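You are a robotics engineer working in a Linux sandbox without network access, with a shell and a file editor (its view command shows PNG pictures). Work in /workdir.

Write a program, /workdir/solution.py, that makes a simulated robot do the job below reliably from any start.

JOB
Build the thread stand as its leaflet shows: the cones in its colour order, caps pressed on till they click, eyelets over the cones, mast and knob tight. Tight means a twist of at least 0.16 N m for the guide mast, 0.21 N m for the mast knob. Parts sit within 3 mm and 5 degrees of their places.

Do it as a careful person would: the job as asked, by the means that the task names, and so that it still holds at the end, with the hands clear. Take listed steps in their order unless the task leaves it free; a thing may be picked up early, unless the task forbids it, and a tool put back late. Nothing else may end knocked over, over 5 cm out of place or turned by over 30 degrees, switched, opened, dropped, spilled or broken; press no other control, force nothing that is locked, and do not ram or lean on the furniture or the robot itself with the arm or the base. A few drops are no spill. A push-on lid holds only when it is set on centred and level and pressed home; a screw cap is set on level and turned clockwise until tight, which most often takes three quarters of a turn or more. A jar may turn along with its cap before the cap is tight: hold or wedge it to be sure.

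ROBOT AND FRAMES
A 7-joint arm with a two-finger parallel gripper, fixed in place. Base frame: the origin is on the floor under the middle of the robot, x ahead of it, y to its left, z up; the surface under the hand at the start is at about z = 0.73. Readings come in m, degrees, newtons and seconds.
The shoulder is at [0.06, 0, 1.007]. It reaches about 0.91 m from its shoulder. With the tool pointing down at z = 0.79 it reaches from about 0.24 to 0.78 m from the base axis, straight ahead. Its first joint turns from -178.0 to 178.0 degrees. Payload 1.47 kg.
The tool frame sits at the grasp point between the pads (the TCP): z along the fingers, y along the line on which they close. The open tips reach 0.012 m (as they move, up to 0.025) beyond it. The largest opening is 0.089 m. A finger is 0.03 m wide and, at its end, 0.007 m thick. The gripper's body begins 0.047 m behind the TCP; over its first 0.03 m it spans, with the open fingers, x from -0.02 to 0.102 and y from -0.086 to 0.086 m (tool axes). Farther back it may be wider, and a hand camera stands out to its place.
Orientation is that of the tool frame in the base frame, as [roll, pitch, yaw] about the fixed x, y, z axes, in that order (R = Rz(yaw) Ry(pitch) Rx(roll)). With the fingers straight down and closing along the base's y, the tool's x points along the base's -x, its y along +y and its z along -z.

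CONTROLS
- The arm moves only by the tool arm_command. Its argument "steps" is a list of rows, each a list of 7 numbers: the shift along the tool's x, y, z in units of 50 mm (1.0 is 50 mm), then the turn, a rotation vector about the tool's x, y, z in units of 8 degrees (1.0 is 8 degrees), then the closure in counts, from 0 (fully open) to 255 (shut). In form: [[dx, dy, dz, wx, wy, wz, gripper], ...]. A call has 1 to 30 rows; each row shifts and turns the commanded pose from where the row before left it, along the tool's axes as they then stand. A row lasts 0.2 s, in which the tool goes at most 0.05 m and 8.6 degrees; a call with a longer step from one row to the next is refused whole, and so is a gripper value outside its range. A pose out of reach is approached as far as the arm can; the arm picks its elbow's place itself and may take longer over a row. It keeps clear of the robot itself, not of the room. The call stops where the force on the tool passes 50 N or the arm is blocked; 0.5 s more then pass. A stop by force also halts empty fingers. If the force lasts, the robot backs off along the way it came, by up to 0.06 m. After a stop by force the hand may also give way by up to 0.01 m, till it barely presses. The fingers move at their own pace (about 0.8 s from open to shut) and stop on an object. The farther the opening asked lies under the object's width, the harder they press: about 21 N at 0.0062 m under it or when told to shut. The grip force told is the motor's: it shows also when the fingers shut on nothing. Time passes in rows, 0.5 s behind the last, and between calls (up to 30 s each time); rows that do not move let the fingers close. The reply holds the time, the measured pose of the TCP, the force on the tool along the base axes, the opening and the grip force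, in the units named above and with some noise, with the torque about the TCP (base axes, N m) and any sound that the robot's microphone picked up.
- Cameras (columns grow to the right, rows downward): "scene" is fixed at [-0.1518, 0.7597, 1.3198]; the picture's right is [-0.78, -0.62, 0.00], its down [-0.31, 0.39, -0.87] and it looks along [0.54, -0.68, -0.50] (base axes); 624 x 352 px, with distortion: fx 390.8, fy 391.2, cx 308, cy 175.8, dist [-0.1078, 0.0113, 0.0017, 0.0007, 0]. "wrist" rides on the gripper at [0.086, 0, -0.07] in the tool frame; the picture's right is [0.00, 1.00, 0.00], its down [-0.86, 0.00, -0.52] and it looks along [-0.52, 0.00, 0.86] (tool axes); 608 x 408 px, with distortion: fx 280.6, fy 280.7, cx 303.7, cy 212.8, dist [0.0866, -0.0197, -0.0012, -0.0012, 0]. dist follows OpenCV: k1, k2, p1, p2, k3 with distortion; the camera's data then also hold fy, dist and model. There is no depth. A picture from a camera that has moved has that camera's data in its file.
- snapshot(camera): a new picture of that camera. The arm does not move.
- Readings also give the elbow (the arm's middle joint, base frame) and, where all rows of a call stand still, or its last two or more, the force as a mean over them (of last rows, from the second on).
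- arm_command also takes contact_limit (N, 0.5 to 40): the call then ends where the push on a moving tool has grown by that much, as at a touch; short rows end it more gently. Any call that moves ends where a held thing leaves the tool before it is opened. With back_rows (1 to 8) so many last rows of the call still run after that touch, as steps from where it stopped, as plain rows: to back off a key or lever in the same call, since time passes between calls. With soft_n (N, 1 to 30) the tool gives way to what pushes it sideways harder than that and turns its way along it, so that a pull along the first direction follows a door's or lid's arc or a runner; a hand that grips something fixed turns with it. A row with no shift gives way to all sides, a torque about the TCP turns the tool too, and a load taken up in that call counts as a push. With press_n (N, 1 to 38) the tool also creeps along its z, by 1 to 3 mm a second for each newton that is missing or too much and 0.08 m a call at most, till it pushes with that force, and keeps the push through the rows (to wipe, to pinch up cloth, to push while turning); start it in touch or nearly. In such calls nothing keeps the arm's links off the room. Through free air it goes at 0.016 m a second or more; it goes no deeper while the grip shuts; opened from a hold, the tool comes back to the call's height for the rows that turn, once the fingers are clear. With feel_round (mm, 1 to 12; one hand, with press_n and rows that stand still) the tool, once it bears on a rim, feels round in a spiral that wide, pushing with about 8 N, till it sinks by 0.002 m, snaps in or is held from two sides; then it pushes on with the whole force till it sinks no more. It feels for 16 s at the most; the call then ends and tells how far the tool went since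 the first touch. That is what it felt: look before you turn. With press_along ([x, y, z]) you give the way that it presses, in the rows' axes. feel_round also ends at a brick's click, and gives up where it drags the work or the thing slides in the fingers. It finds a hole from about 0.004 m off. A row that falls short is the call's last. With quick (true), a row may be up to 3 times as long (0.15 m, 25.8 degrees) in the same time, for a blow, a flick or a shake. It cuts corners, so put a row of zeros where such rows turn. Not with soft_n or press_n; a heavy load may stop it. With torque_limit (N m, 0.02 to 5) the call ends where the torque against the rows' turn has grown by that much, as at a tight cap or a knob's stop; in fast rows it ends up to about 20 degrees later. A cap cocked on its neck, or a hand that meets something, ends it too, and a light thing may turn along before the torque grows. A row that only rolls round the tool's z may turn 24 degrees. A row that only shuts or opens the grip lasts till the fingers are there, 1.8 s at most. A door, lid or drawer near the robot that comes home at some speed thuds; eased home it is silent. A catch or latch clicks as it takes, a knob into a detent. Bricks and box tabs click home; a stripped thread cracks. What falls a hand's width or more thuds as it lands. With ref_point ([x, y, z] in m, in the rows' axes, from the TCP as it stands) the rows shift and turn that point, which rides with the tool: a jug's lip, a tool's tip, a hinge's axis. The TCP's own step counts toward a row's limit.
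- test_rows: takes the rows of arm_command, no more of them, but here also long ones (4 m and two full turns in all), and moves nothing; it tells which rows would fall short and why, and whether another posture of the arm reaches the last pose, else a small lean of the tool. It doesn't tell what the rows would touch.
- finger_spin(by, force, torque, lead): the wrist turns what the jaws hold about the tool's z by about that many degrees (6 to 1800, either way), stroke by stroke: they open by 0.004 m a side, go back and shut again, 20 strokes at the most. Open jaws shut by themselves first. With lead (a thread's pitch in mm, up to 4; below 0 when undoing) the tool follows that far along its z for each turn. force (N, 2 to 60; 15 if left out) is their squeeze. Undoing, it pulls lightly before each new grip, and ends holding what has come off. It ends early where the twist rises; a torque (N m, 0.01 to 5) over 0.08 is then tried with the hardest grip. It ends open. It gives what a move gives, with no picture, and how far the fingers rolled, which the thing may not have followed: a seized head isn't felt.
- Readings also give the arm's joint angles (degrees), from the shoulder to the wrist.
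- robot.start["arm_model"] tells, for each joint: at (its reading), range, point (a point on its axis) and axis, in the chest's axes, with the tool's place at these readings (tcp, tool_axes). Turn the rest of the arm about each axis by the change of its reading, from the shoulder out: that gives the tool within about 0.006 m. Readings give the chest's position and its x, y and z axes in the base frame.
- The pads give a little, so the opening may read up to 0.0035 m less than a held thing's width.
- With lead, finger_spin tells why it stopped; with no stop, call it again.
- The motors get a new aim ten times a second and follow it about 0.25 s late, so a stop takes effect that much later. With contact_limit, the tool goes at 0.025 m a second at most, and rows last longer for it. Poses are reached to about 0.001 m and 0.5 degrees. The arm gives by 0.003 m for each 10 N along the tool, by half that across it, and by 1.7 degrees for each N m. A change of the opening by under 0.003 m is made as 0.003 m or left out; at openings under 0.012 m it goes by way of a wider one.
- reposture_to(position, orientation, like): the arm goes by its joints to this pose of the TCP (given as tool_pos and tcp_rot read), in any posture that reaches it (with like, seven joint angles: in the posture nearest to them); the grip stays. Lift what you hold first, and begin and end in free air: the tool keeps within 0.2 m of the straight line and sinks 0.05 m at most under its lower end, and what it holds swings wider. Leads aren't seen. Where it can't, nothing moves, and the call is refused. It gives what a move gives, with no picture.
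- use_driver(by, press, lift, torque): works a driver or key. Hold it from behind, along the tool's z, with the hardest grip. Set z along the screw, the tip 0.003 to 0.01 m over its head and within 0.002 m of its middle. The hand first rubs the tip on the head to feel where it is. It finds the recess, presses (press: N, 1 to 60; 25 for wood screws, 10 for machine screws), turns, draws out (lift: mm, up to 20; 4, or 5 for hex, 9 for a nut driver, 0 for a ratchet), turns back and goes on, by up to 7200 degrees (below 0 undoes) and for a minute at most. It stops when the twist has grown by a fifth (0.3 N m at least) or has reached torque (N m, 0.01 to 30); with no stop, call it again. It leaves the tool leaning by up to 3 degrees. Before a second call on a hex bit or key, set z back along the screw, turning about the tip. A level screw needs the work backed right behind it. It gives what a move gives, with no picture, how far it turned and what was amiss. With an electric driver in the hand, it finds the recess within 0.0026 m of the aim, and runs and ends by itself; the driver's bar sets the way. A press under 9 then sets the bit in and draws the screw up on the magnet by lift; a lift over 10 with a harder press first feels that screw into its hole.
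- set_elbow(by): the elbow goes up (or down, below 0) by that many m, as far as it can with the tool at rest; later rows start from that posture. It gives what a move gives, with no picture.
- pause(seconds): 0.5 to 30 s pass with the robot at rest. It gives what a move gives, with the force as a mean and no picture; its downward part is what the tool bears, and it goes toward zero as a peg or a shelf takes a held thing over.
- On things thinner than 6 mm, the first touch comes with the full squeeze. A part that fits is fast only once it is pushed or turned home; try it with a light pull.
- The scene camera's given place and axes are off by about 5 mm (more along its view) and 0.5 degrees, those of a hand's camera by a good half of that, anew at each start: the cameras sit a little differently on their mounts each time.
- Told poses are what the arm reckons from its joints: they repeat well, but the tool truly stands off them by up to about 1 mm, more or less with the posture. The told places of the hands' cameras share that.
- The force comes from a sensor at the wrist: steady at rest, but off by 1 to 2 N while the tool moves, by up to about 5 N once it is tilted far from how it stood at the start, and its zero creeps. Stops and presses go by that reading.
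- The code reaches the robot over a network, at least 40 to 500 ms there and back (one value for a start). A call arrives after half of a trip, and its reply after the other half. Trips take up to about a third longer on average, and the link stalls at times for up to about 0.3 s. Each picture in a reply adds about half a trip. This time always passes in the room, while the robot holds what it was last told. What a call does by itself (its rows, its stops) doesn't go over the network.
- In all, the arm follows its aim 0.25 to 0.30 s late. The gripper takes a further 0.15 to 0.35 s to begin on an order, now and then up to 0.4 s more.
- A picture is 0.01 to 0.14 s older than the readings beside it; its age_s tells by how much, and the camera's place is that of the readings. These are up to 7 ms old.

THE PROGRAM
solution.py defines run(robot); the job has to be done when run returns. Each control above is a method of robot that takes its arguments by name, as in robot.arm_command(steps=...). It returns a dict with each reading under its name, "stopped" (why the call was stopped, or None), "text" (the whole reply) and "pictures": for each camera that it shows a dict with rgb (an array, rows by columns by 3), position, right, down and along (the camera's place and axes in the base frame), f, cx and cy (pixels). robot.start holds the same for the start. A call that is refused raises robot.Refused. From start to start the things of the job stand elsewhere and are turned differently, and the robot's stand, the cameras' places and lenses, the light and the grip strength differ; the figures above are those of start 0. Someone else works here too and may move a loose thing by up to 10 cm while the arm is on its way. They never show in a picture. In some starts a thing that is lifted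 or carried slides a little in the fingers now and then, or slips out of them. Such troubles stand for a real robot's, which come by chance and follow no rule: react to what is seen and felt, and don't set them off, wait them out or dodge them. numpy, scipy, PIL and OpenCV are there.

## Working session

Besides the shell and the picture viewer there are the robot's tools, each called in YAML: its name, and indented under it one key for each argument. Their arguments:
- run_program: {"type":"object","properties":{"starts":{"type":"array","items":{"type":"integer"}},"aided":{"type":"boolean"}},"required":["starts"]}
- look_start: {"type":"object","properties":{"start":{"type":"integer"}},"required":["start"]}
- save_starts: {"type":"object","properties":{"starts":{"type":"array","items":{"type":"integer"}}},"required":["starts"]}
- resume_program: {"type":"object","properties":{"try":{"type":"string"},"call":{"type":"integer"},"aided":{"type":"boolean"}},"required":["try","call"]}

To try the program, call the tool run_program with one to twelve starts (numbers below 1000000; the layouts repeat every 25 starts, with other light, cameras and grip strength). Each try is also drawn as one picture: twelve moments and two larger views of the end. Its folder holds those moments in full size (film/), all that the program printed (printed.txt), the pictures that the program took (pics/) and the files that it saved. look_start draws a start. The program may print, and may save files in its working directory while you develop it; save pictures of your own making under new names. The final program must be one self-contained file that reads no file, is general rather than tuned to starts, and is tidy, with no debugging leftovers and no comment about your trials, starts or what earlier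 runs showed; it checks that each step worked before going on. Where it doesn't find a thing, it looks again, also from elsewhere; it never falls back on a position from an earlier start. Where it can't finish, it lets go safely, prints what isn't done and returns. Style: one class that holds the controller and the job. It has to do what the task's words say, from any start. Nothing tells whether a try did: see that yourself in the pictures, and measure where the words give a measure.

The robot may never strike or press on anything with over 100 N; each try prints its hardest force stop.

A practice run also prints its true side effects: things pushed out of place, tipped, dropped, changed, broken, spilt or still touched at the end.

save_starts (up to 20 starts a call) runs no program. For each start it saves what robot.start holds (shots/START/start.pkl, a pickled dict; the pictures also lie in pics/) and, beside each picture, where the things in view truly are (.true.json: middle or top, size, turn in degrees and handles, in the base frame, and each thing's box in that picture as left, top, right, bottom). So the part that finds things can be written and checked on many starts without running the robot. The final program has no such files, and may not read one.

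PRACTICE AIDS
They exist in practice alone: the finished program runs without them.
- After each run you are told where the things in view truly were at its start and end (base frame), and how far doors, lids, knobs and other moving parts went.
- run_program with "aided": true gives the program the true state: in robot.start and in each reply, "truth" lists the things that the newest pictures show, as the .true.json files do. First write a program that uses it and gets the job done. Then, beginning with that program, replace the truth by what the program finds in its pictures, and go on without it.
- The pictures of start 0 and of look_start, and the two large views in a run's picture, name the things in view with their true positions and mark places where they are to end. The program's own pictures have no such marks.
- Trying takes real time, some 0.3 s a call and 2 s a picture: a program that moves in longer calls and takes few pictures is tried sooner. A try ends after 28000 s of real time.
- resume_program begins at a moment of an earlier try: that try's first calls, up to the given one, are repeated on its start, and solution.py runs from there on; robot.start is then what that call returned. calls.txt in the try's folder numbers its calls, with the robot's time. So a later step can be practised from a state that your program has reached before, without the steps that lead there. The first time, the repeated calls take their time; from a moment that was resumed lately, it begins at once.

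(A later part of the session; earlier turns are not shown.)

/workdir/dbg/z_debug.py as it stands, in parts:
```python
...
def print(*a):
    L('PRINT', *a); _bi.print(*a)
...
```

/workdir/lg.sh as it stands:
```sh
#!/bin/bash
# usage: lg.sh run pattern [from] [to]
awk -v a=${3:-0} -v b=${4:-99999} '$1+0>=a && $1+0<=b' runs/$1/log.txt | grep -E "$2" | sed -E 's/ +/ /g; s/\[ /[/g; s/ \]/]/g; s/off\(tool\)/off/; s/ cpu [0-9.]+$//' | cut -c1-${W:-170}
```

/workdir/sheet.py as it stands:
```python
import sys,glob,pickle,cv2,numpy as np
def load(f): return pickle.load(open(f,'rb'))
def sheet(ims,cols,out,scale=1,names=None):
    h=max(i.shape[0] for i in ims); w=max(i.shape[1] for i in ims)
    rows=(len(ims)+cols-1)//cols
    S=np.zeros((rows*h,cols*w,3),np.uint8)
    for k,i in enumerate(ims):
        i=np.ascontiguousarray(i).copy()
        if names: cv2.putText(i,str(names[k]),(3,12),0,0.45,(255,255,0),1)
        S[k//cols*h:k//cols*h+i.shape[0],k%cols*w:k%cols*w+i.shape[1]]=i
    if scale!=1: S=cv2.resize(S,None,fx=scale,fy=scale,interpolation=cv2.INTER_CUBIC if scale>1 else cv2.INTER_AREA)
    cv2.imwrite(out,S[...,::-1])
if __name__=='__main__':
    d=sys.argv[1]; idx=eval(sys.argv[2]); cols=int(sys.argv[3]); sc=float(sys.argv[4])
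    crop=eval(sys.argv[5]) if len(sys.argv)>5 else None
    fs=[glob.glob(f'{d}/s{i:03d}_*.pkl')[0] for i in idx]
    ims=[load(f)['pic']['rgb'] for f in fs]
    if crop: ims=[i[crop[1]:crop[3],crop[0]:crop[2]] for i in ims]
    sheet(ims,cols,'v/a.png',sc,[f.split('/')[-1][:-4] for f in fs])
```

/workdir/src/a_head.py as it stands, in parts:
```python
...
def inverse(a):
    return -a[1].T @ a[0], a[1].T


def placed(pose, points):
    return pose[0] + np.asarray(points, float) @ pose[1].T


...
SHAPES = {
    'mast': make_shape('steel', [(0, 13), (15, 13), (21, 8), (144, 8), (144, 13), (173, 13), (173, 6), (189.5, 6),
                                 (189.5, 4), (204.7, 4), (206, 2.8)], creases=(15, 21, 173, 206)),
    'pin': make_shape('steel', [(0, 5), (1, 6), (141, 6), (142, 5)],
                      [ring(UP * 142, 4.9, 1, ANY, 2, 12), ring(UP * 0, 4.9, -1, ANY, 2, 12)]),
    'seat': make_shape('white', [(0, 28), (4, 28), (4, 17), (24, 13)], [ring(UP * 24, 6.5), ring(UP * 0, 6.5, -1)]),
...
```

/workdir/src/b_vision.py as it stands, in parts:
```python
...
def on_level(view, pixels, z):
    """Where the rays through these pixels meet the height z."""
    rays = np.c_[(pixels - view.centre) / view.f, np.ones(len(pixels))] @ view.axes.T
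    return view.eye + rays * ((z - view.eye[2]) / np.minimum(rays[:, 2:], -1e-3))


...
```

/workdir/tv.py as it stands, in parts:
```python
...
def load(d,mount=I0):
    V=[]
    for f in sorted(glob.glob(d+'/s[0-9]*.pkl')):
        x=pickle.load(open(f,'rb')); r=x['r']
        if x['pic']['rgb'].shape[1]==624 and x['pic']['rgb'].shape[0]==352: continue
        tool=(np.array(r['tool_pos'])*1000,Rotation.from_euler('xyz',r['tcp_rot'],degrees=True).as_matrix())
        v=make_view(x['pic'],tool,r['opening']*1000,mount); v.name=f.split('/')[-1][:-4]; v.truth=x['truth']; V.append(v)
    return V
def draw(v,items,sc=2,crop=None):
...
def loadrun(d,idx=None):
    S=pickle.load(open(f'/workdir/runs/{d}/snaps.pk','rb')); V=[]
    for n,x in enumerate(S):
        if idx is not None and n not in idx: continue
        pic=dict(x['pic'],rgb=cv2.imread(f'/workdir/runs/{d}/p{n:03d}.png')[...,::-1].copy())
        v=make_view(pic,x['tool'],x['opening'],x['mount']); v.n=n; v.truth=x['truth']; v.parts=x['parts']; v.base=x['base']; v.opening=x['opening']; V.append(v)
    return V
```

View /workdir/v/a.png

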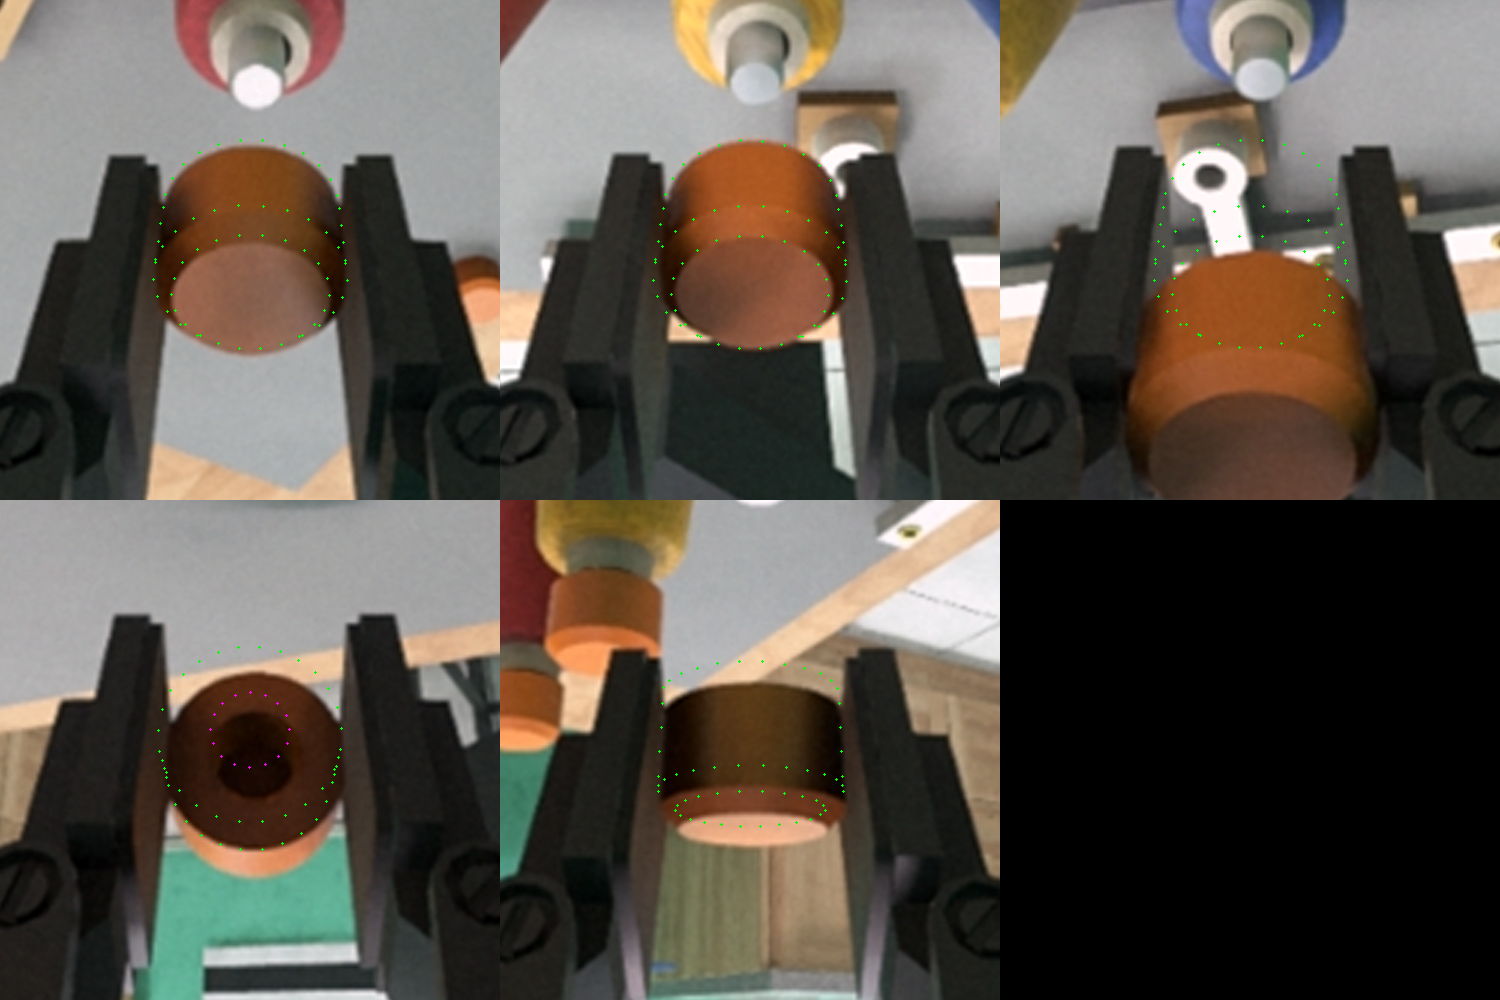

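```bash
cd /workdir; sed -n 410,419p runs/017_start18/calls.txt | cut -c1-400; ls runs/017_start18 | grep -v "^p[0-9]\|^state"; W=200 ./lg.sh 013_start18 "hold cap|took cap|PRINT" | head; cat t31.py
```

```text
410 916.5 s snapshot
411 920.3 s arm_command
412 921.9 s arm_command
413 923.7 s arm_command
414 925.0 s arm_command
415 928.3 s arm_command
416 929.6 s arm_command
417 930.2 s snapshot
418 932.8 s arm_command
419 934.0 s arm_command
calls.txt
film
film.png
fixed.pk
log.txt
pics
printed.txt
snaps.pk
solution.py
 736 c320 took cap o27.5 grasp [-1.4 -0. 25.8]
 740 c323 hold cap moved [-0.4 0.8 -0.4] [-0. -0.1 -0.] [377.1 465.9 933.8] err [0.1 -1.1 -1.2] tilt 0.3/0 q0.94 sh0.81
 780 c345 took cap o27.5 grasp [-0. -0. 24.8]
 785 c348 hold cap moved [-0.2 -0.3 -0.3] [0. -0.2 0.] [432.1 415.6 934.3] tilt 0.4 q0.79 sh0.80
 836 c376 took cap o27.5 grasp [0.9 -0. 25.9]
 842 c380 hold cap moved [-0.6 0.3 -0.4] [-0. -0.2 -0.] [484.8 360.7 934.6] err [-0.2 -0.3 -0.4] tilt 0.4/0 q0.76 sh0.82
 907 c408 took cap o28.0 grasp [-2.9 0. 17.1]
 913 c412 hold cap moved [-0.6 0.3 -0.5] [0. -0.1 0.] [155.2 475.9 788.] err [0.2 0.9 1.] tilt 84.8/83 q0.93 sh0.85
 965 c436 PRINT Trying again, as the fingers met something above the cap.
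1011 c457 took cap o27.5 grasp [1.4 -0. 25.8]
from tv import *
# true in-hand motion of parts, relative to the hold taken at the grasp
for d in sorted(glob.glob('runs/0[01]*/snaps.pk')):
    S=pickle.load(open(d,'rb')); name=d.split('/')[1]
    first=None; n_held=0
    for n,x in enumerate(S):
        h=[(k,p) for k,p,hh in x['parts'] if hh]
        if not h: first=None; continue
        k,p=h[0]
        if first is None: first=compose(inverse(x['tool']),p); n_held+=1
        p=compose(x['tool'],first)
        mid=placed(p,SHAPES[k].middle if k!='guide' else [-27.5,0,10])
        T=[t for t in x['truth'] if k in t['name'].split()]
        if not T: continue
        t=min(T,key=lambda t:np.linalg.norm(np.array(t['centre'])*1000-mid)); e=np.array(t['centre'])*1000-mid
        tilt=angle_between(UP,p[1][:,2])
        if np.linalg.norm(e)<45 and (np.linalg.norm(e)>3.2 or abs(tilt-t['tilt'])>3):
            print(name,n,k,'world',e.round(1),'tool',(e@x['tool'][1]).round(1),'tilt %.0f/%s'%(tilt,t['tilt']),'lean %.0f'%angle_between(-UP,x['tool'][1][:,2]))
    print('  ',name,'held',n_held)
```

```bash
cd /workdir; sed -i "s#runs/0\[01\]\*/snaps.pk#runs/'+sys.argv[1]+'*/snaps.pk#" t31.py; python3 t31.py 01 2>&1 | cut -c1-160
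```

```text
   010_start0 held 0
   010_start20 held 0
   010_start8 held 0
011_start0 19 pin world [-1.5  2.4 -2.5] tool [ 2.8 -0.6  2.5] tilt 0/4 lean 0
   011_start0 held 4
   011_start20 held 7
011_start8 19 pin world [ 1.  -3.5 -1.6] tool [3.7 0.3 1.6] tilt 0/0 lean 0
   011_start8 held 3
012_start0 18 pin world [  0.3   0.3 -12.6] tool [ 0.4 -0.3 12.6] tilt 0/0 lean 0
012_start0 19 pin world [  1.6  -0.6 -12. ] tool [ 1.5  0.6 12. ] tilt 0/3 lean 0
012_start0 20 pin world [  1.5  -0.5 -11. ] tool [ 1.5  0.5 11. ] tilt 0/2 lean 0
012_start0 27 pin world [-0.5  0.1  0.3] tool [-0.5  0.3  0.2] tilt 0/180 lean 60
012_start0 32 pin world [ 2.9 -0.  -0.2] tool [2.9 0.  0.2] tilt 0/4 lean 0
   012_start0 held 6
   012_start20 held 20
   012_start5 held 3
013_start0 16 pin world [ -0.6  -0.2 -12.7] tool [-0.  -0.7 12.7] tilt 0/1 lean 0
013_start0 17 pin world [ -0.6  -0.8 -12.5] tool [-0.2 -0.8 12.5] tilt 2/1 lean 2
013_start0 53 yellow world [ 3.6 -0.  -0.8] tool [3.6 0.  0.8] tilt 0/0 lean 0
   013_start0 held 26
   013_start11 held 21
013_start18 89 cap world [-2.1  1.2  2.2] tool [-3.2  0.2 -0.8] tilt 0/1 lean 30
013_start18 90 cap world [-1.6  1.3  2.6] tool [-2.5 -0.1 -2.2] tilt 20/19 lean 10
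013_start18 91 cap world [-1.9  1.5  2.4] tool [-2.8 -0.1 -1.9] tilt 20/19 lean 10
013_start18 92 cap world [-1.6  1.5  2.5] tool [-2.6 -0.3 -2.1] tilt 20/19 lean 10
   013_start18 held 18
013_start2 28 pin world [ 8.8  0.2 -1.3] tool [ 8.8 -0.3  1.3] tilt 0/0 lean 0
013_start2 29 pin world [ 8.4  0.6 -3. ] tool [ 8.8 -0.5  1.5] tilt 10/9 lean 10
013_start2 30 pin world [ 6.8 -0.4 -3.6] tool [7.6 0.4 1.3] tilt 18/18 lean 18
013_start2 31 pin world [ 6.8  0.4 -3. ] tool [ 7.4 -0.4  0.8] tilt 18/19 lean 18
   013_start2 held 5
   013_start5 held 26
013_start8 53 blue world [ 3.8  0.  -1.1] tool [ 3.8 -0.   1.1] tilt 0/1 lean 0
013_start8 54 blue world [ 3.7  0.2 -1.8] tool [ 3.8 -0.2  1.6] tilt 4/4 lean 4
013_start8 55 blue world [ 3.9 -0.5 -1.8] tool [4.1 0.5 1.5] tilt 4/4 lean 4
013_start8 56 blue world [ 3.9 -0.4 -1.6] tool [4.  0.4 1.3] tilt 4/4 lean 4
013_start8 57 blue world [ 4.3  0.2 -1.7] tool [ 4.4 -0.2  1.4] tilt 4/4 lean 4
013_start8 58 blue world [ 4.  -0.3 -2. ] tool [4.2 0.3 1.7] tilt 4/4 lean 4
013_start8 59 blue world [ 4.3 -0.5 -1.6] tool [4.4 0.5 1.3] tilt 4/4 lean 4
013_start8 60 blue world [ 4.1 -0.3 -1.8] tool [4.2 0.3 1.5] tilt 4/4 lean 4
013_start8 61 blue world [ 3.8  0.5 -8.4] tool [ 4.4 -0.4  8.1] tilt 4/4 lean 4
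013_start8 62 blue world [ 3.2  0.5 -8.3] tool [ 3.8 -0.4  8.1] tilt 4/4 lean 4
013_start8 63 blue world [ 3.3 -0.3 -8.2] tool [3.9 0.3 8. ] tilt 4/4 lean 4
013_start8 64 blue world [ 3.2 -0.3 -8.2] tool [3.8 0.3 8. ] tilt 4/4 lean 4
013_start8 65 blue world [ 3.4  0.2 -7.9] tool [ 4.  -0.1  7.7] tilt 4/4 lean 4
013_start8 66 blue world [ 4.3 -0.3 -8.2] tool [4.3 0.3 8.2] tilt 0/1 lean 0
   013_start8 held 20
   016_start20 held 0
   017_start0 held 19
017_start18 84 cap world [ 4.9  3.7 30.6] tool [  6.2  -0.3 -30.6] tilt 0/4 lean 0
017_start18 101 cap world [-2.1 -1.3  2.9] tool [-3.5  0.5 -1.4] tilt 85/85 lean 29
   017_start18 held 18
   017_start20 held 20
   017_start3 held 19
   017_start4 held 18
   017_start6 held 19
   017_start7 held 19
   017_start8 held 20
```

```bash
cd /workdir; W=200 ./lg.sh 017_start4 "." 1018 1033 | tail -8; W=200 ./lg.sh 017_start18 "snap|examine" 1008 1024; python3 - <<'EOF'
from tv import *
ims=[]
for run,idx in (('017_start4',[96,97]),('017_start18',[90,91])):
    for v in loadrun(run,idx): ims.append(draw(v,[(SHAPES[k],p) for k,p,h in v.parts if p is not None and k in('cap','knob')],1))
sheet(ims,2,'v/a.png')
EOF
```

```text
1021 c475 sits guide True [409.9 410.1 947.7] err [-0.1 0.1 2.7] tilt 0.0/3 q0.61
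1021 c475 === STEP knob [60. 0. 0.] real 2179
1027 c478 snap 91 [692.7 228.6 868.8] wrist 286 J [13 47 12 65 -9 69 -102]
1032 c480 snap 92 [664.1 237.3 868.5] wrist 180 J [25 41 -6 75 4 64 -3]
1032 c480 examine knob True [91, 92] [681.2 244.5 750.7] tilt 0.0 q0.97
1032 c480 plan knob none
1032 c480 plan TIDY knob none
1032 c480 PRINT There is no way to take the knob as it lies.
1008 c461 snap 89 [475.8 353.6 1018.5] wrist 180 J [29 14 13 91 -3 75 2]
1016 c464 snap 90 [587.4 422.5 849.3] wrist 79 J [28 47 3 71 32 64 77]
1022 c467 snap 91 [553.8 447.6 911.9] wrist 180 J [37 44 8 62 -6 74 3]
1022 c467 examine cap True [90, 91] [566.3 458.5 738.3] err [0.3 0.5 -0.7] tilt 180.0/180 q0.95
```

View /workdir/v/a.png

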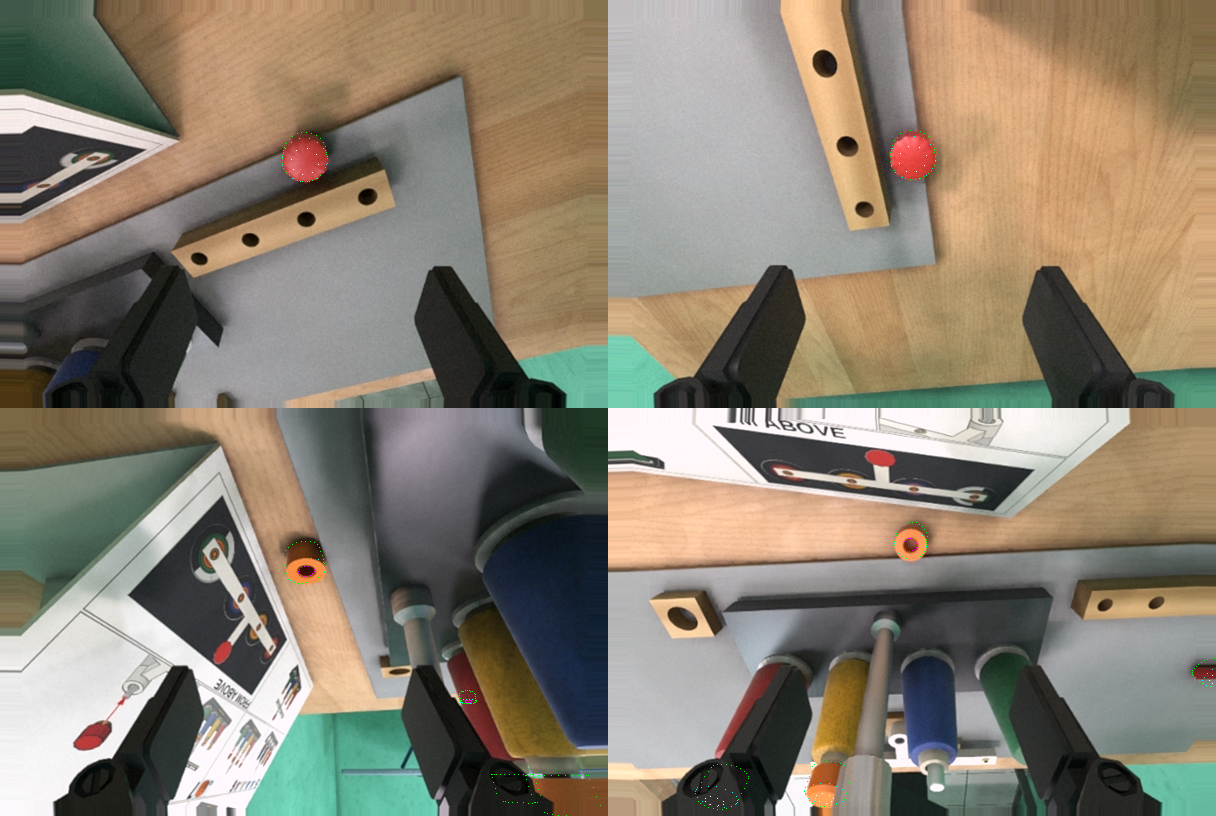

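```bash
cd /workdir; W=170 ./lg.sh 017_start8 "." 812 848; echo;  W=170 ./lg.sh 017_start4 "." 968 1010 | grep -v "1r"; for s in 0 20 3 6 7; do W=170 ./lg.sh 017_start$s "peck guide|hold guide"; done
```

```text
 812 c495 . 11r [405.4 101. 777.1] F [0.5 -0.2 0.5] Tz 0.01 o33.2
 813 c496 took guide o16.0 grasp [30.2 -0. 25.6]
 818 c500 snap 99 [577.4 99.6 1031.] wrist 169 J [22 10 -13 95 2 76 9]
 818 c500 hold guide moved [-0.3 0. 0.3] [-0.1 0. -0.] [579.7 99.6 1015.] err [-0.3 -0.4 0.] tilt 0.2/0 q0.95 snap 99
 818 c500 aim [607.6 100.1 970.8] off 0.46 -0.27
 821 c501 . 7r [577.9 100.3 1002.4] F [0.5 -0.5 -0.3] Tz 0.01 o16.0
 824 c502 . 13r [577.9 100. 978.] F [0.4 0.1 -0.3] Tz 0.01 o16.0
 825 c503 . 5r [578. 100.3 977.1] F [-0.8 -0.2 0.7] Tz 0.01 o16.0 stopped in row 3: TOUCH
 825 c503 peck guide miss off 0.45 -0.12 over rim -3.4
 827 c505 . 3r [576.9 100. 976.8] F [0.6 -0.4 -0.1] Tz 0.01 o16.0
 828 c506 . 5r [577.8 100.5 976.9] F [-0.4 -0.5 0.9] Tz 0.0 o16.0 stopped in row 3: TOUCH
 828 c506 peck guide miss off 0.25 -0.32 over rim -3.6
 830 c508 . 4r [577.6 100.3 977.3] F [0.4 0. -0.4] Tz 0.0 o16.0
 831 c509 . 5r [577.7 100.3 977.1] F [-0.5 -0.2 0.5] Tz 0.0 o16.0 stopped in row 2: TOUCH
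 831 c509 peck guide miss off 0.15 -0.12 over rim -3.4
 833 c511 . 1r [576.8 99.6 984.1] F [0.4 -0.1 -0.4] Tz 0.01 o16.0
 834 c512 . 4r [577. 99.8 976.9] F [0.6 -0.2 -0.4] Tz 0.0 o16.0
 835 c513 . 5r [577.2 100. 976.5] F [0. -0.2 1.1] Tz 0.0 o16.0 stopped in row 2: TOUCH
 835 c513 peck guide miss off -0.31 0.14 over rim -4.0
 837 c515 . 1r [577.6 99.3 983.2] F [0.7 -0.5 -0.3] Tz 0.01 o16.0
 838 c516 . 3r [578. 99.4 977.6] F [0.4 0. 0.2] Tz 0.01 o16.0
 839 c517 . 5r [577.9 99.7 977.2] F [-0.5 -0.2 0.8] Tz 0.01 o16.0 stopped in row 3: TOUCH
 839 c517 peck guide miss off 0.35 0.44 over rim -3.3
 841 c519 . 1r [577.3 100.5 983.3] F [0.4 -0.1 -0.3] Tz 0.0 o16.0
 842 c520 . 3r [577.4 100.5 977.7] F [0.6 -0.3 0.] Tz 0.0 o16.0
 844 c521 . 5r [577.1 100.4 963.] F [0.4 -0.4 -0.8] Tz 0.01 o16.0 stopped in row 5: TOUCH
 844 c521 peck guide ON off -0.50 -0.22 over rim -17.6
 846 c524 snap 100 [577.4 100.5 1008.9] wrist 169 J [26 10 -16 98 3 72 9]
 846 c524 guide swing -0.52 [100] q0.63 [(-91.0, 4)]
 846 c524 sits guide True [579.7 99.8 947.8] err [0.7 -0.2 1.8] tilt 0.0/4 q0.60
 846 c524 === STEP knob [60. 0. 0.] real 1813

 971 c447 snap 86 [407.9 407.6 1032.1] wrist 176 J [40 11 10 93 -2 76 6]
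 971 c447 hold guide moved [-0.6 0.3 0.6] [-0.4 -0.1 0.] [410. 409.3 1016.1] err [-0. 0.3 0.1] tilt 0.5/1 q0.92 snap 86
 971 c447 aim [429.7 429.9 970.7] off 0.50 0.05
 974 c448 . 7r [408.5 408.8 1001.8] F [-0.4 -0.1 -0.8] Tz 0.0 o15.9
 978 c449 . 13r [408. 409. 978.9] F [-0.3 -0.4 -0.6] Tz 0.0 o15.9
 980 c450 . 5r [408. 408.5 976.] F [-0.3 -0.6 -0.9] Tz -0.01 o15.9 stopped in row 3: TOUCH
 980 c450 peck guide miss off -0.44 -0.15 over rim -4.8
 980 c451 snap 87 [408. 408.5 976.] wrist 176 J [44 13 6 100 -1 68 5]
 980 c451 hold guide moved [0.1 -0.2 -0.2] [-0. -0.2 -0.] [409.9 410.5 960.3] err [-0.1 0.5 -0.7] tilt 0.4/0 q0.87 snap 87
 980 c451 peck guide miss off -0.31 -0.30 over rim -4.7
 985 c454 . 4r [408.9 408. 977.3] F [0. -0.2 -0.8] Tz 0.0 o15.9
 987 c455 . 5r [408.7 408.3 976.3] F [-1.1 -0.7 -1.1] Tz 0.0 o15.9 stopped in row 3: TOUCH
 987 c455 peck guide miss off 0.05 0.33 over rim -4.4
 990 c457 . 4r [408.9 408.4 977.6] F [-0.2 -0.4 -1.] Tz -0.01 o15.9
 992 c458 . 5r [408.8 408.4 976.9] F [-1.1 -1.2 -0.1] Tz -0.01 o15.9 stopped in row 2: TOUCH
 992 c458 peck guide miss off 0.23 0.33 over rim -3.7
 997 c462 . 3r [408.3 408.8 977.2] F [-0.3 -0.5 -0.9] Tz 0.0 o15.9
 998 c463 . 5r [408.3 408.8 977.] F [-1.2 -1.5 -0.1] Tz -0.02 o15.9 stopped in row 3: TOUCH
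 998 c463 peck guide miss off 0.12 -0.30 over rim -3.7
1003 c466 . 4r [408.2 408.1 977.9] F [-0.3 -0.2 -0.9] Tz 0.0 o15.9
1005 c467 . 5r [408.4 408.1 961.8] F [-0.4 -0.6 0.5] Tz 0.0 o15.9 stopped in row 5: TOUCH
1005 c467 peck guide ON off -0.26 0.26 over rim -18.8
1009 c470 snap 88 [408.3 407.5 1006.2] wrist 176 J [43 12 7 96 -1 72 5]
1009 c470 guide swing 47.78 [88] q0.33 [(-45.0, 3)]
1009 c470 sits guide False [409.9 410.1 947.7] err [-0.1 0.1 2.7] tilt 0.0/3 q0.36
 918 c483 hold guide moved [-0.7 -0.3 0.4] [-0.3 -0.5 -0.] [528.6 51. 1015.2] err [-0.4 1. 0.2] tilt 0.6/0 q0.97 snap 96
 925 c486 peck guide miss off -0.04 0.04 over rim -2.8
 930 c489 peck guide ON off -0.20 -0.52 over rim -18.2
 865 c489 hold guide moved [-0.9 -0.6 0.5] [-0.2 0.1 0.1] [407.5 480.7 1015.5] err [-0.5 0.7 1.5] tilt 0.1/0 q0.97 snap 96
 873 c492 peck guide miss off 0.32 -0.22 over rim -2.9
 879 c497 peck guide ON off -0.20 -0.36 over rim -18.4
 719 c439 hold guide moved [-0.6 -0.1 0.2] [-0. -0.1 -0.1] [444.6 373.3 1014.4] err [-0.4 0.3 0.4] tilt 0.1/0 q0.94 snap 84
 726 c442 peck guide miss off 0.59 0.10 over rim -2.8
 729 c445 peck guide miss off -0.33 0.12 over rim -4.3
 733 c449 peck guide miss off 0.16 -0.61 over rim -2.9
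 737 c453 peck guide miss off 0.23 0.26 over rim -3.1
 742 c457 peck guide ON off -0.31 -0.04 over rim -18.4
 760 c448 hold guide moved [-0.1 0.3 0.6] [0. -0.2 -0.] [579.3 98.4 1015.7] err [-0.7 -0.6 0.7] tilt 0.2/1 q0.94 snap 89
 767 c451 peck guide miss off 0.02 0.07 over rim -3.8
 770 c454 peck guide miss off 0.02 -0.03 over rim -4.0
 774 c458 peck guide miss off 0.06 -0.23 over rim -3.0
 779 c462 peck guide ON off 0.11 0.17 over rim -18.1
 926 c476 hold guide moved [-0.6 0. 0.8] [0. -0.4 -0.1] [579.9 100.6 1013.1] err [-0.1 0.6 0.1] tilt 0.4/0 q0.90 snap 99
 934 c479 peck guide miss off -0.24 -0.01 over rim -4.6
 934 c480 hold guide moved [0.3 0.3 -0.1] [-0. -0.3 0.1] [579.7 100.5 960.1] err [-0.3 0.5 0.1] tilt 0.5/0 q0.93 snap 100
 934 c480 peck guide miss off 0.11 0.29 over rim -4.5
 940 c484 peck guide ON off 0.11 -0.21 over rim -18.8
```

```bash
cd /workdir; W=230 ./lg.sh 017_start8 "." 940 1000 | grep -v "snap "; python3 - <<'EOF'
import pickle
for s in (8,0,3,6):
    S=pickle.load(open(f'/workdir/runs/017_start{s}/snaps.pk','rb'))
    for x in S[-5:]:
        print(s,round(x['t']),[(t['name'][-5:],t['yaw'],t['tilt'],round(t['centre'][2]*1000)) for t in x['truth'] if t['name'] in('thread guide','guide mast','mast knob')])
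EOF
```

```text
 947 c578 . 8r [606.9 100.4 985.8] F [-1.2 1.3 0.6] Tz 0.0 o30.0
 953 c583 guide swing -3.33 [105] q0.62 [(-93.0, 1)]
 960 c586 . 7r [553.6 202.8 964.9] F [0.8 -0.3 0.3] Tz 0.0 o45.1
 963 c588 . 3r [547.2 199.8 965.8] F [1.2 -0.7 0.4] Tz 0.05 o18.1
 970 c593 guide swing -0.28 [106] q0.59 [(-90.0, 1)]
 977 c596 . 8r [607.3 100.7 986.4] F [0.6 -0.3 0.6] Tz 0.01 o46.0
 980 c598 . 9r [607.4 100.2 985.9] F [0.3 -0.5 0.8] Tz -0.06 o28.8 stopped in row 7: the torque grew by the amount asked
 993 c599 . finger_spin [607.3 100. 985.9] F [0.6 -0.4 0.3] Tz 0.01 o44.3 fingers rolled: 10.0 strokes: 2 stopped: the twist at the wrist rose to the torque asked for
 994 c601 sits knob True [607.2 99.8 968.8] tilt 0.0 q0.84
 994 c601 PRINT The thread stand is built.
 996 c602 END real 2335
8 859 [('guide', -91.0, 4, 946)]
8 873 [('guide', -91.0, 4, 946)]
8 953 [('guide', -93.0, 1, 946)]
8 970 [('guide', -90.0, 1, 946)]
8 994 [('guide', -87.0, 0, 946)]
0 945 [('guide', -90.0, 3, 945)]
0 964 [('guide', -90.0, 3, 945)]
0 1052 [('guide', -91.0, 1, 946)]
0 1071 [('guide', -90.0, 1, 946)]
0 1098 [('guide', -88.0, 0, 946)]
3 762 [('guide', -45.0, 3, 945)]
3 779 [('guide', -45.0, 3, 945)]
3 856 [('guide', -47.0, 1, 946)]
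3 873 [('guide', -45.0, 1, 946)]
3 898 [('guide', -43.0, 0, 946)]
6 823 [('guide', -90.0, 3, 945)]
6 827 [('guide', -90.0, 3, 945)]
6 839 [('guide', -90.0, 3, 945)]
6 921 [('guide', -90.0, 1, 946)]
6 951 [('guide', -90.0, 0, 946)]
```

```bash
cd /workdir; cat dbg/e2.py; W=190 ./lg.sh 016_start20 "." | grep -v "snap " | tail -42
```

```text
b.closure=255
def gy():
    b.robot.snapshot(camera='scene')
    t=[t for t in _S.truth if 'guide' in t['name']]
    return (t[0]['yaw'],t[0]['tilt']) if t else None
def turn(a,n=1,lead=1,**k):
    r=b.robot.arm_command(steps=[[0,0,lead*a/360*1.25/50,0,0,a/8,255]]*n,**k); b.read(r); return r
w0=b.wrist()
def show(tag,r):
    L('X',tag,'Tz %.3f'%r['torque'][2],'F',b.force,'z %.1f'%b.tool[0][2],gy(),' | '.join(l for l in r['text'].split('\n') if l.startswith(('stopped','fingers','heard','strokes'))))
r=turn(15,3); show('fast',r)
top=b.tool
def spin(T):
    r=b.robot.finger_spin(by=300,force=20,torque=T,lead=1.25); b.read(r); b.set_opening(44); show('spin %.2f'%T,r)
spin(0.28); spin(0.28)
b.shift(UP*45,12); b.snap()
for p in b.parts:
    if p.kind=='knob': p.pose=compose(b.base,(STUD+UP*193,np.eye(3)))
guide=[p for p in b.parts if p.kind=='guide'][0]
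goal=compose(b.base,(STUD+UP*173,np.eye(3)))
def yaw():
    vs=[b.look_at(placed(goal,(-60,0,13)),230,heading(b.base[1][:,0])+180)]
    pose=climb(guide.shape,goal,vs,[0,3,0,0,0,5]); pose=refine(guide.shape,pose,vs,[1,1,1,.5,.5,3])
    L('X yaw %.2f'%wrapped(heading(pose[1][:,0])-heading(goal[1][:,0])),pose[0]-goal[0],'q%.2f'%quality(guide.shape,pose,vs),'base %.2f'%heading(goal[1][:,0]),gy())
def square(dx):
    at=placed(goal,(-60+dx,100,13+fingertip(18)-9)); R=tool_axes(heading(b.base[1][:,0])+90,0.0)
    b.set_opening(50); b.travel((at+UP*30,R)); b.glide((at,R),5,contact_limit=4); b.grip(0)
    r=b.robot.pause(seconds=1); b.read(r); show('squared o%.1f'%b.opening,r); b.grip(45); b.shift(UP*30)
yaw(); square(0); yaw(); square(-7); yaw(); square(0); yaw()
b.set_opening(46); b.travel(lifted(top,30)); b.glide(top,5)
for T in (0.28,0.4,0.5,0.6,0.8,1.0,1.4,2.0):
    spin(T)
    if 'crack' in b.report: break
b.shift(UP*45,12)
1025 c499 X fast Tz 0.070 F [0.2 -1. -0.4] z 985.4 (-47.0, 0) 
1038 c500 . finger_spin [429. 500.7 985.4] F [0.3 -0.8 -0.6] Tz 0.01 o44.4 fingers rolled: 11.0 strokes: 2 stopped: the twist at the wrist rose to the torque asked for
1038 c501 X spin 0.28 Tz 0.010 F [0.1 -0.8 -0.6] z 985.4 (-46.0, 0) fingers rolled: 11.0 | strokes: 2 | stopped: the twist at the wrist rose to the torque asked for
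1050 c502 . finger_spin [428.9 500.9 985.6] F [0.2 -1.1 -0.7] Tz 0.02 o44.4 fingers rolled: 1.0 strokes: 2 stopped: the twist at the wrist rose to the torque asked for
1050 c503 X spin 0.28 Tz 0.020 F [0.2 -0.9 -0.8] z 985.6 (-47.0, 0) fingers rolled: 1.0 | strokes: 2 | stopped: the twist at the wrist rose to the torque asked for
1057 c509 X yaw -2.32 [0.4 0.8 -1.] q0.60 base 45.02 (-47.0, 0)
1066 c512 . 7r [316.2 529. 966.8] F [0.2 -0.7 -0.3] Tz 0.01 o50.8
1069 c514 . pause [317.8 528.6 967.] F [2.8 -1. -0.5] Tz -0.05 o18.0
1069 c515 X squared o18.0 Tz -0.050 F [2.9 -0.9 -0.5] z 967.0 (-46.0, 0) 
1077 c521 X yaw -0.53 [0.8 0.1 -0.8] q0.61 base 45.02 (-46.0, 0)
1085 c524 . 8r [311.5 524.2 965.3] F [0.2 -0.8 -0.5] Tz 0.02 o49.9
1088 c526 . pause [314.8 523.9 966.1] F [4.9 0.3 -0.4] Tz 0.55 o18.7
1088 c527 X squared o18.7 Tz 0.550 F [4.9 0.3 -0.4] z 966.1 (-43.0, 0) 
1096 c533 X yaw 2.26 [0.5 0.1 -0.9] q0.59 base 45.02 (-43.0, 0)
1104 c536 . 7r [317. 529.2 966.2] F [0.2 -1. -0.6] Tz 0.01 o49.9
1107 c538 . pause [314.8 529.9 966.1] F [-2.9 -1.3 -0.6] Tz 0.03 o18.0
1107 c539 X squared o18.0 Tz 0.030 F [-2.7 -1.5 -0.6] z 966.1 (-45.0, 0) 
1116 c545 X yaw 0.40 [0.6 0.4 -0.9] q0.61 base 45.02 (-45.0, 0)
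1136 c549 . finger_spin [428.1 501.3 985.6] F [0.3 -0.8 -0.6] Tz 0.01 o44.9 fingers rolled: 1.0 strokes: 2 stopped: the twist at the wrist rose to the torque asked for
1136 c550 X spin 0.28 Tz 0.010 F [0.4 -0.6 -0.7] z 985.6 (-48.0, 0) fingers rolled: 1.0 | strokes: 2 | stopped: the twist at the wrist rose to the torque asked for
1149 c551 . finger_spin [428.6 501.8 985.9] F [0.5 -1.2 -0.8] Tz 0.0 o44.4 fingers rolled: 21.0 strokes: 2 stopped: the twist at the wrist rose to the torque asked for
1149 c552 X spin 0.40 Tz 0.000 F [0.5 -1.2 -0.9] z 985.9 (-48.0, 0) fingers rolled: 21.0 | strokes: 2 | stopped: the twist at the wrist rose to the torque asked for
1172 c553 . finger_spin [426.9 499.4 985.4] F [0.4 -1.1 -0.7] Tz 0.02 o44.4 fingers rolled: 300.0 strokes: 3
1172 c554 X spin 0.50 Tz 0.020 F [0.6 -0.4 -0.8] z 985.4 (-48.0, 0) fingers rolled: 300.0 | strokes: 3
1204 c555 . finger_spin [429.3 499.6 985.7] F [0.3 -1.1 -0.6] Tz 0.02 o44.4 fingers rolled: 300.0 strokes: 4
1204 c556 X spin 0.60 Tz 0.020 F [0. -0.9 -0.7] z 985.7 (-48.0, 0) fingers rolled: 300.0 | strokes: 4
1226 c557 . finger_spin [429.2 499.8 985.6] F [0.3 -1. -0.7] Tz 0.02 o44.9 fingers rolled: 300.0 strokes: 3
1226 c558 X spin 0.80 Tz 0.020 F [0.3 -1.2 -0.7] z 985.6 (-48.0, 0) fingers rolled: 300.0 | strokes: 3
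1254 c559 . finger_spin [429.6 500.5 986.] F [0.5 -0.9 -0.8] Tz 0.02 o44.9 fingers rolled: 300.0 strokes: 3
1254 c560 X spin 1.00 Tz 0.020 F [0.9 -1.1 -0.8] z 986.0 (-48.0, 0) fingers rolled: 300.0 | strokes: 3
1282 c561 . finger_spin [429.4 500.6 985.5] F [0.3 -1.2 -1.] Tz 0.03 o44.9 fingers rolled: 102.0 strokes: 4 stopped: it turns too hard, or the strokes slip, at about 0.47 N m
1282 c562 X spin 1.40 Tz 0.030 F [0.3 -1.2 -1.1] z 985.5 (-48.0, 0) fingers rolled: 102.0 | strokes: 4 | stopped: it turns too hard, or the strokes slip, at about 0.47 N m
1310 c563 . finger_spin [429.4 500.5 985.8] F [0.2 -0.8 -0.8] Tz 0.02 o44.9 fingers rolled: 146.0 strokes: 4 stopped: it turns too hard, or the strokes slip, at about 0.49 N m
1310 c564 X spin 2.00 Tz 0.020 F [0.2 -0.8 -0.9] z 985.8 (-48.0, 0) fingers rolled: 146.0 | strokes: 4 | stopped: it turns too hard, or the strokes slip, at about 0.49 N m
```

```bash
cd /workdir; for k in mast pin seat "(red|yellow|blue|green)" cap guide knob; do echo "$k miss:" $(grep -hE "peck $k miss" runs/01[37]*/log.txt | awk '{print $NF}' | sort -n | tr '\n' ' ' | cut -c1-330); echo "$k ON:" $(grep -hE "peck $k ON" runs/017*/log.txt | awk '{print $NF}' | sort -n | tr '\n' ' '| cut -c1-250); done; python3 ev.py runs/013_start* runs/017_start*
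```

```text
mast miss:
mast ON: -8.1 -7.9 -7.7 -7.4 -7.2 -7.1 -7.0 -7.0
pin miss: -13.2 -11.9 -11.9 -11.5 -2.2 -0.3
pin ON: -23.7 -20.3 -20.2 -20.1 -20.1 -20.1 -20.1 -20.0 -20.0 -20.0 -19.9 -19.9 -19.8 -19.8 -19.8 -19.8 -19.7 -19.7 -19.7 -19.6 -19.6 -19.4 -19.4 -19.3 -19.3 -19.3 -19.1 -19.1 -19.1 -18.6 -18.3 -18.3
seat miss:
seat ON: -121.4 -78.0 -75.8 -73.0 -70.1 -69.8 -69.8 -69.6 -69.5 -69.4 -69.3 -69.3 -69.3 -69.2 -69.2 -69.2 -69.1 -69.1 -69.1 -69.1 -69.1 -69.0 -69.0 -68.9 -68.9 -68.8 -68.8 -68.7 -68.6 -67.9 -67.8 -64.6
(red|yellow|blue|green) miss: -105.3 -105.2 -105.2 -105.2 -105.2 -105.2 -105.1 -105.1 -105.1 -105.1 -104.9 -104.9 -104.8 -104.8 -104.7 -104.7 -104.6 -98.7 -98.7 -98.3 -93.6 -93.4 -91.8 -91.6
(red|yellow|blue|green) ON: -118.7 -118.7 -118.6 -118.5 -118.5 -118.4 -118.4 -118.4 -118.4 -118.4 -118.3 -118.3 -118.2 -118.1 -118.1 -118.1 -118.0 -117.9 -117.9 -117.9 -117.7 -117.7 -117.6 -117.5 -117.4 -117.4 -117.1 -117.1 -117.0 -117.0 -116.9 -116.7
cap miss: -6.2 -3.8 -2.6 -2.6 -2.5 -2.5 -2.5 -2.4 -2.4 -2.4 -2.4 -2.3 -2.3 -1.9
cap ON: -16.2 -14.0 -11.7 -11.3 -11.3 -11.2 -11.1 -11.1 -11.1 -10.9 -10.9 -10.8 -10.8 -10.8 -10.7 -10.6 -10.6 -10.6 -10.5 -10.5 -10.5 -10.4 -10.3 -10.3 -10.2 -10.2 -10.2 -10.2 -10.2 -10.0 -9.9 -9.7
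guide miss: -4.8 -4.7 -4.6 -4.5 -4.4 -4.4 -4.3 -4.3 -4.3 -4.3 -4.0 -4.0 -4.0 -3.9 -3.8 -3.7 -3.7 -3.6 -3.4 -3.4 -3.3 -3.3 -3.1 -3.1 -3.0 -3.0 -2.9 -2.9 -2.8 -2.8 -2.8 -2.8 -2.5 -2.5
guide ON: -18.8 -18.8 -18.4 -18.4 -18.2 -18.1 -17.6
knob miss: -3.4 -3.3 -3.2 -3.2 -3.2 -3.1 -3.1 -3.0 -2.9 -2.9 -2.8 -2.8 -2.8 -2.7 -2.7 -2.7 -2.7 -2.7 -2.7 -2.7 -2.6 -2.6 -2.6 -2.6 -2.6 -2.6 -2.6 -2.6 -2.5 -2.5 -2.5 -2.5 -2.5 -2.5 -2.5 -2.5 -2.5 -2.4 -2.4 -2.4 -2.4 -2.4 -2.4 -2.4 -2.4 -2.4 -2.4 -2.4 -2.4 -2.4 -2.4 -2.3 -2.3 -2.3 -2.3 -2.3 -2.3 -2.3 -2.3 -2.3 -2.3 -2.3 -2.2 -2.2 -2.2 -2.2
knob ON: -7.4 -7.0 -6.9 -6.6 -6.0 -6.0
298 276
```

```bash
cd /workdir; python3 - <<'EOF'
from tv import *
V=loadrun('017_start4',[96,97]); W=loadrun('017_start18',[91])
def loc(v,px,z): return placed(inverse(v.base),on_level(v,np.array(px,float),z))[:,:2]
for z in (760,764,768):
    print(z,loc(V[0],[(172,254),(192,277),(396,206),(385,169),(199,258),(250,240),(306,219),(367,197)],z).round(0).tolist())
    print(z,loc(V[1],[(850-608,230),(889-608,225),(864-608,209),(847-608,146),(824-608,63)],z).round(0).tolist())
for z in (751,755,759):
    print(z,loc(W[0],[(650-608,597-408),(699-608,594-408),(714-608,637-408),(669-608,638-408),(682-608,617-408)],z).round(0).tolist())
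ims=[draw(v,[],2)[200:620,250:900] for v in V]+[draw(W[0],[],2)[200:620,0:650]]
sheet(ims,2,'v/a.png')
EOF
```

```text
760 [[77.0, -180.0], [50.0, -180.0], [49.0, -356.0], [80.0, -356.0], [65.0, -198.0], [65.0, -244.0], [65.0, -292.0], [65.0, -339.0]]
760 [[52.0, -358.0], [82.0, -358.0], [67.0, -342.0], [67.0, -294.0], [67.0, -247.0]]
764 [[80.0, -184.0], [53.0, -184.0], [52.0, -355.0], [82.0, -356.0], [68.0, -201.0], [67.0, -246.0], [67.0, -293.0], [67.0, -339.0]]
764 [[53.0, -356.0], [83.0, -355.0], [68.0, -339.0], [68.0, -293.0], [68.0, -247.0]]
768 [[82.0, -187.0], [55.0, -187.0], [55.0, -355.0], [84.0, -355.0], [70.0, -204.0], [69.0, -248.0], [70.0, -294.0], [69.0, -339.0]]
768 [[55.0, -353.0], [84.0, -353.0], [69.0, -337.0], [69.0, -292.0], [69.0, -247.0]]
751 [[90.0, 223.0], [91.0, 175.0], [42.0, 182.0], [43.0, 229.0], [67.0, 203.0]]
755 [[92.0, 219.0], [93.0, 172.0], [44.0, 178.0], [45.0, 225.0], [69.0, 199.0]]
759 [[94.0, 214.0], [95.0, 168.0], [47.0, 175.0], [48.0, 220.0], [71.0, 195.0]]
```

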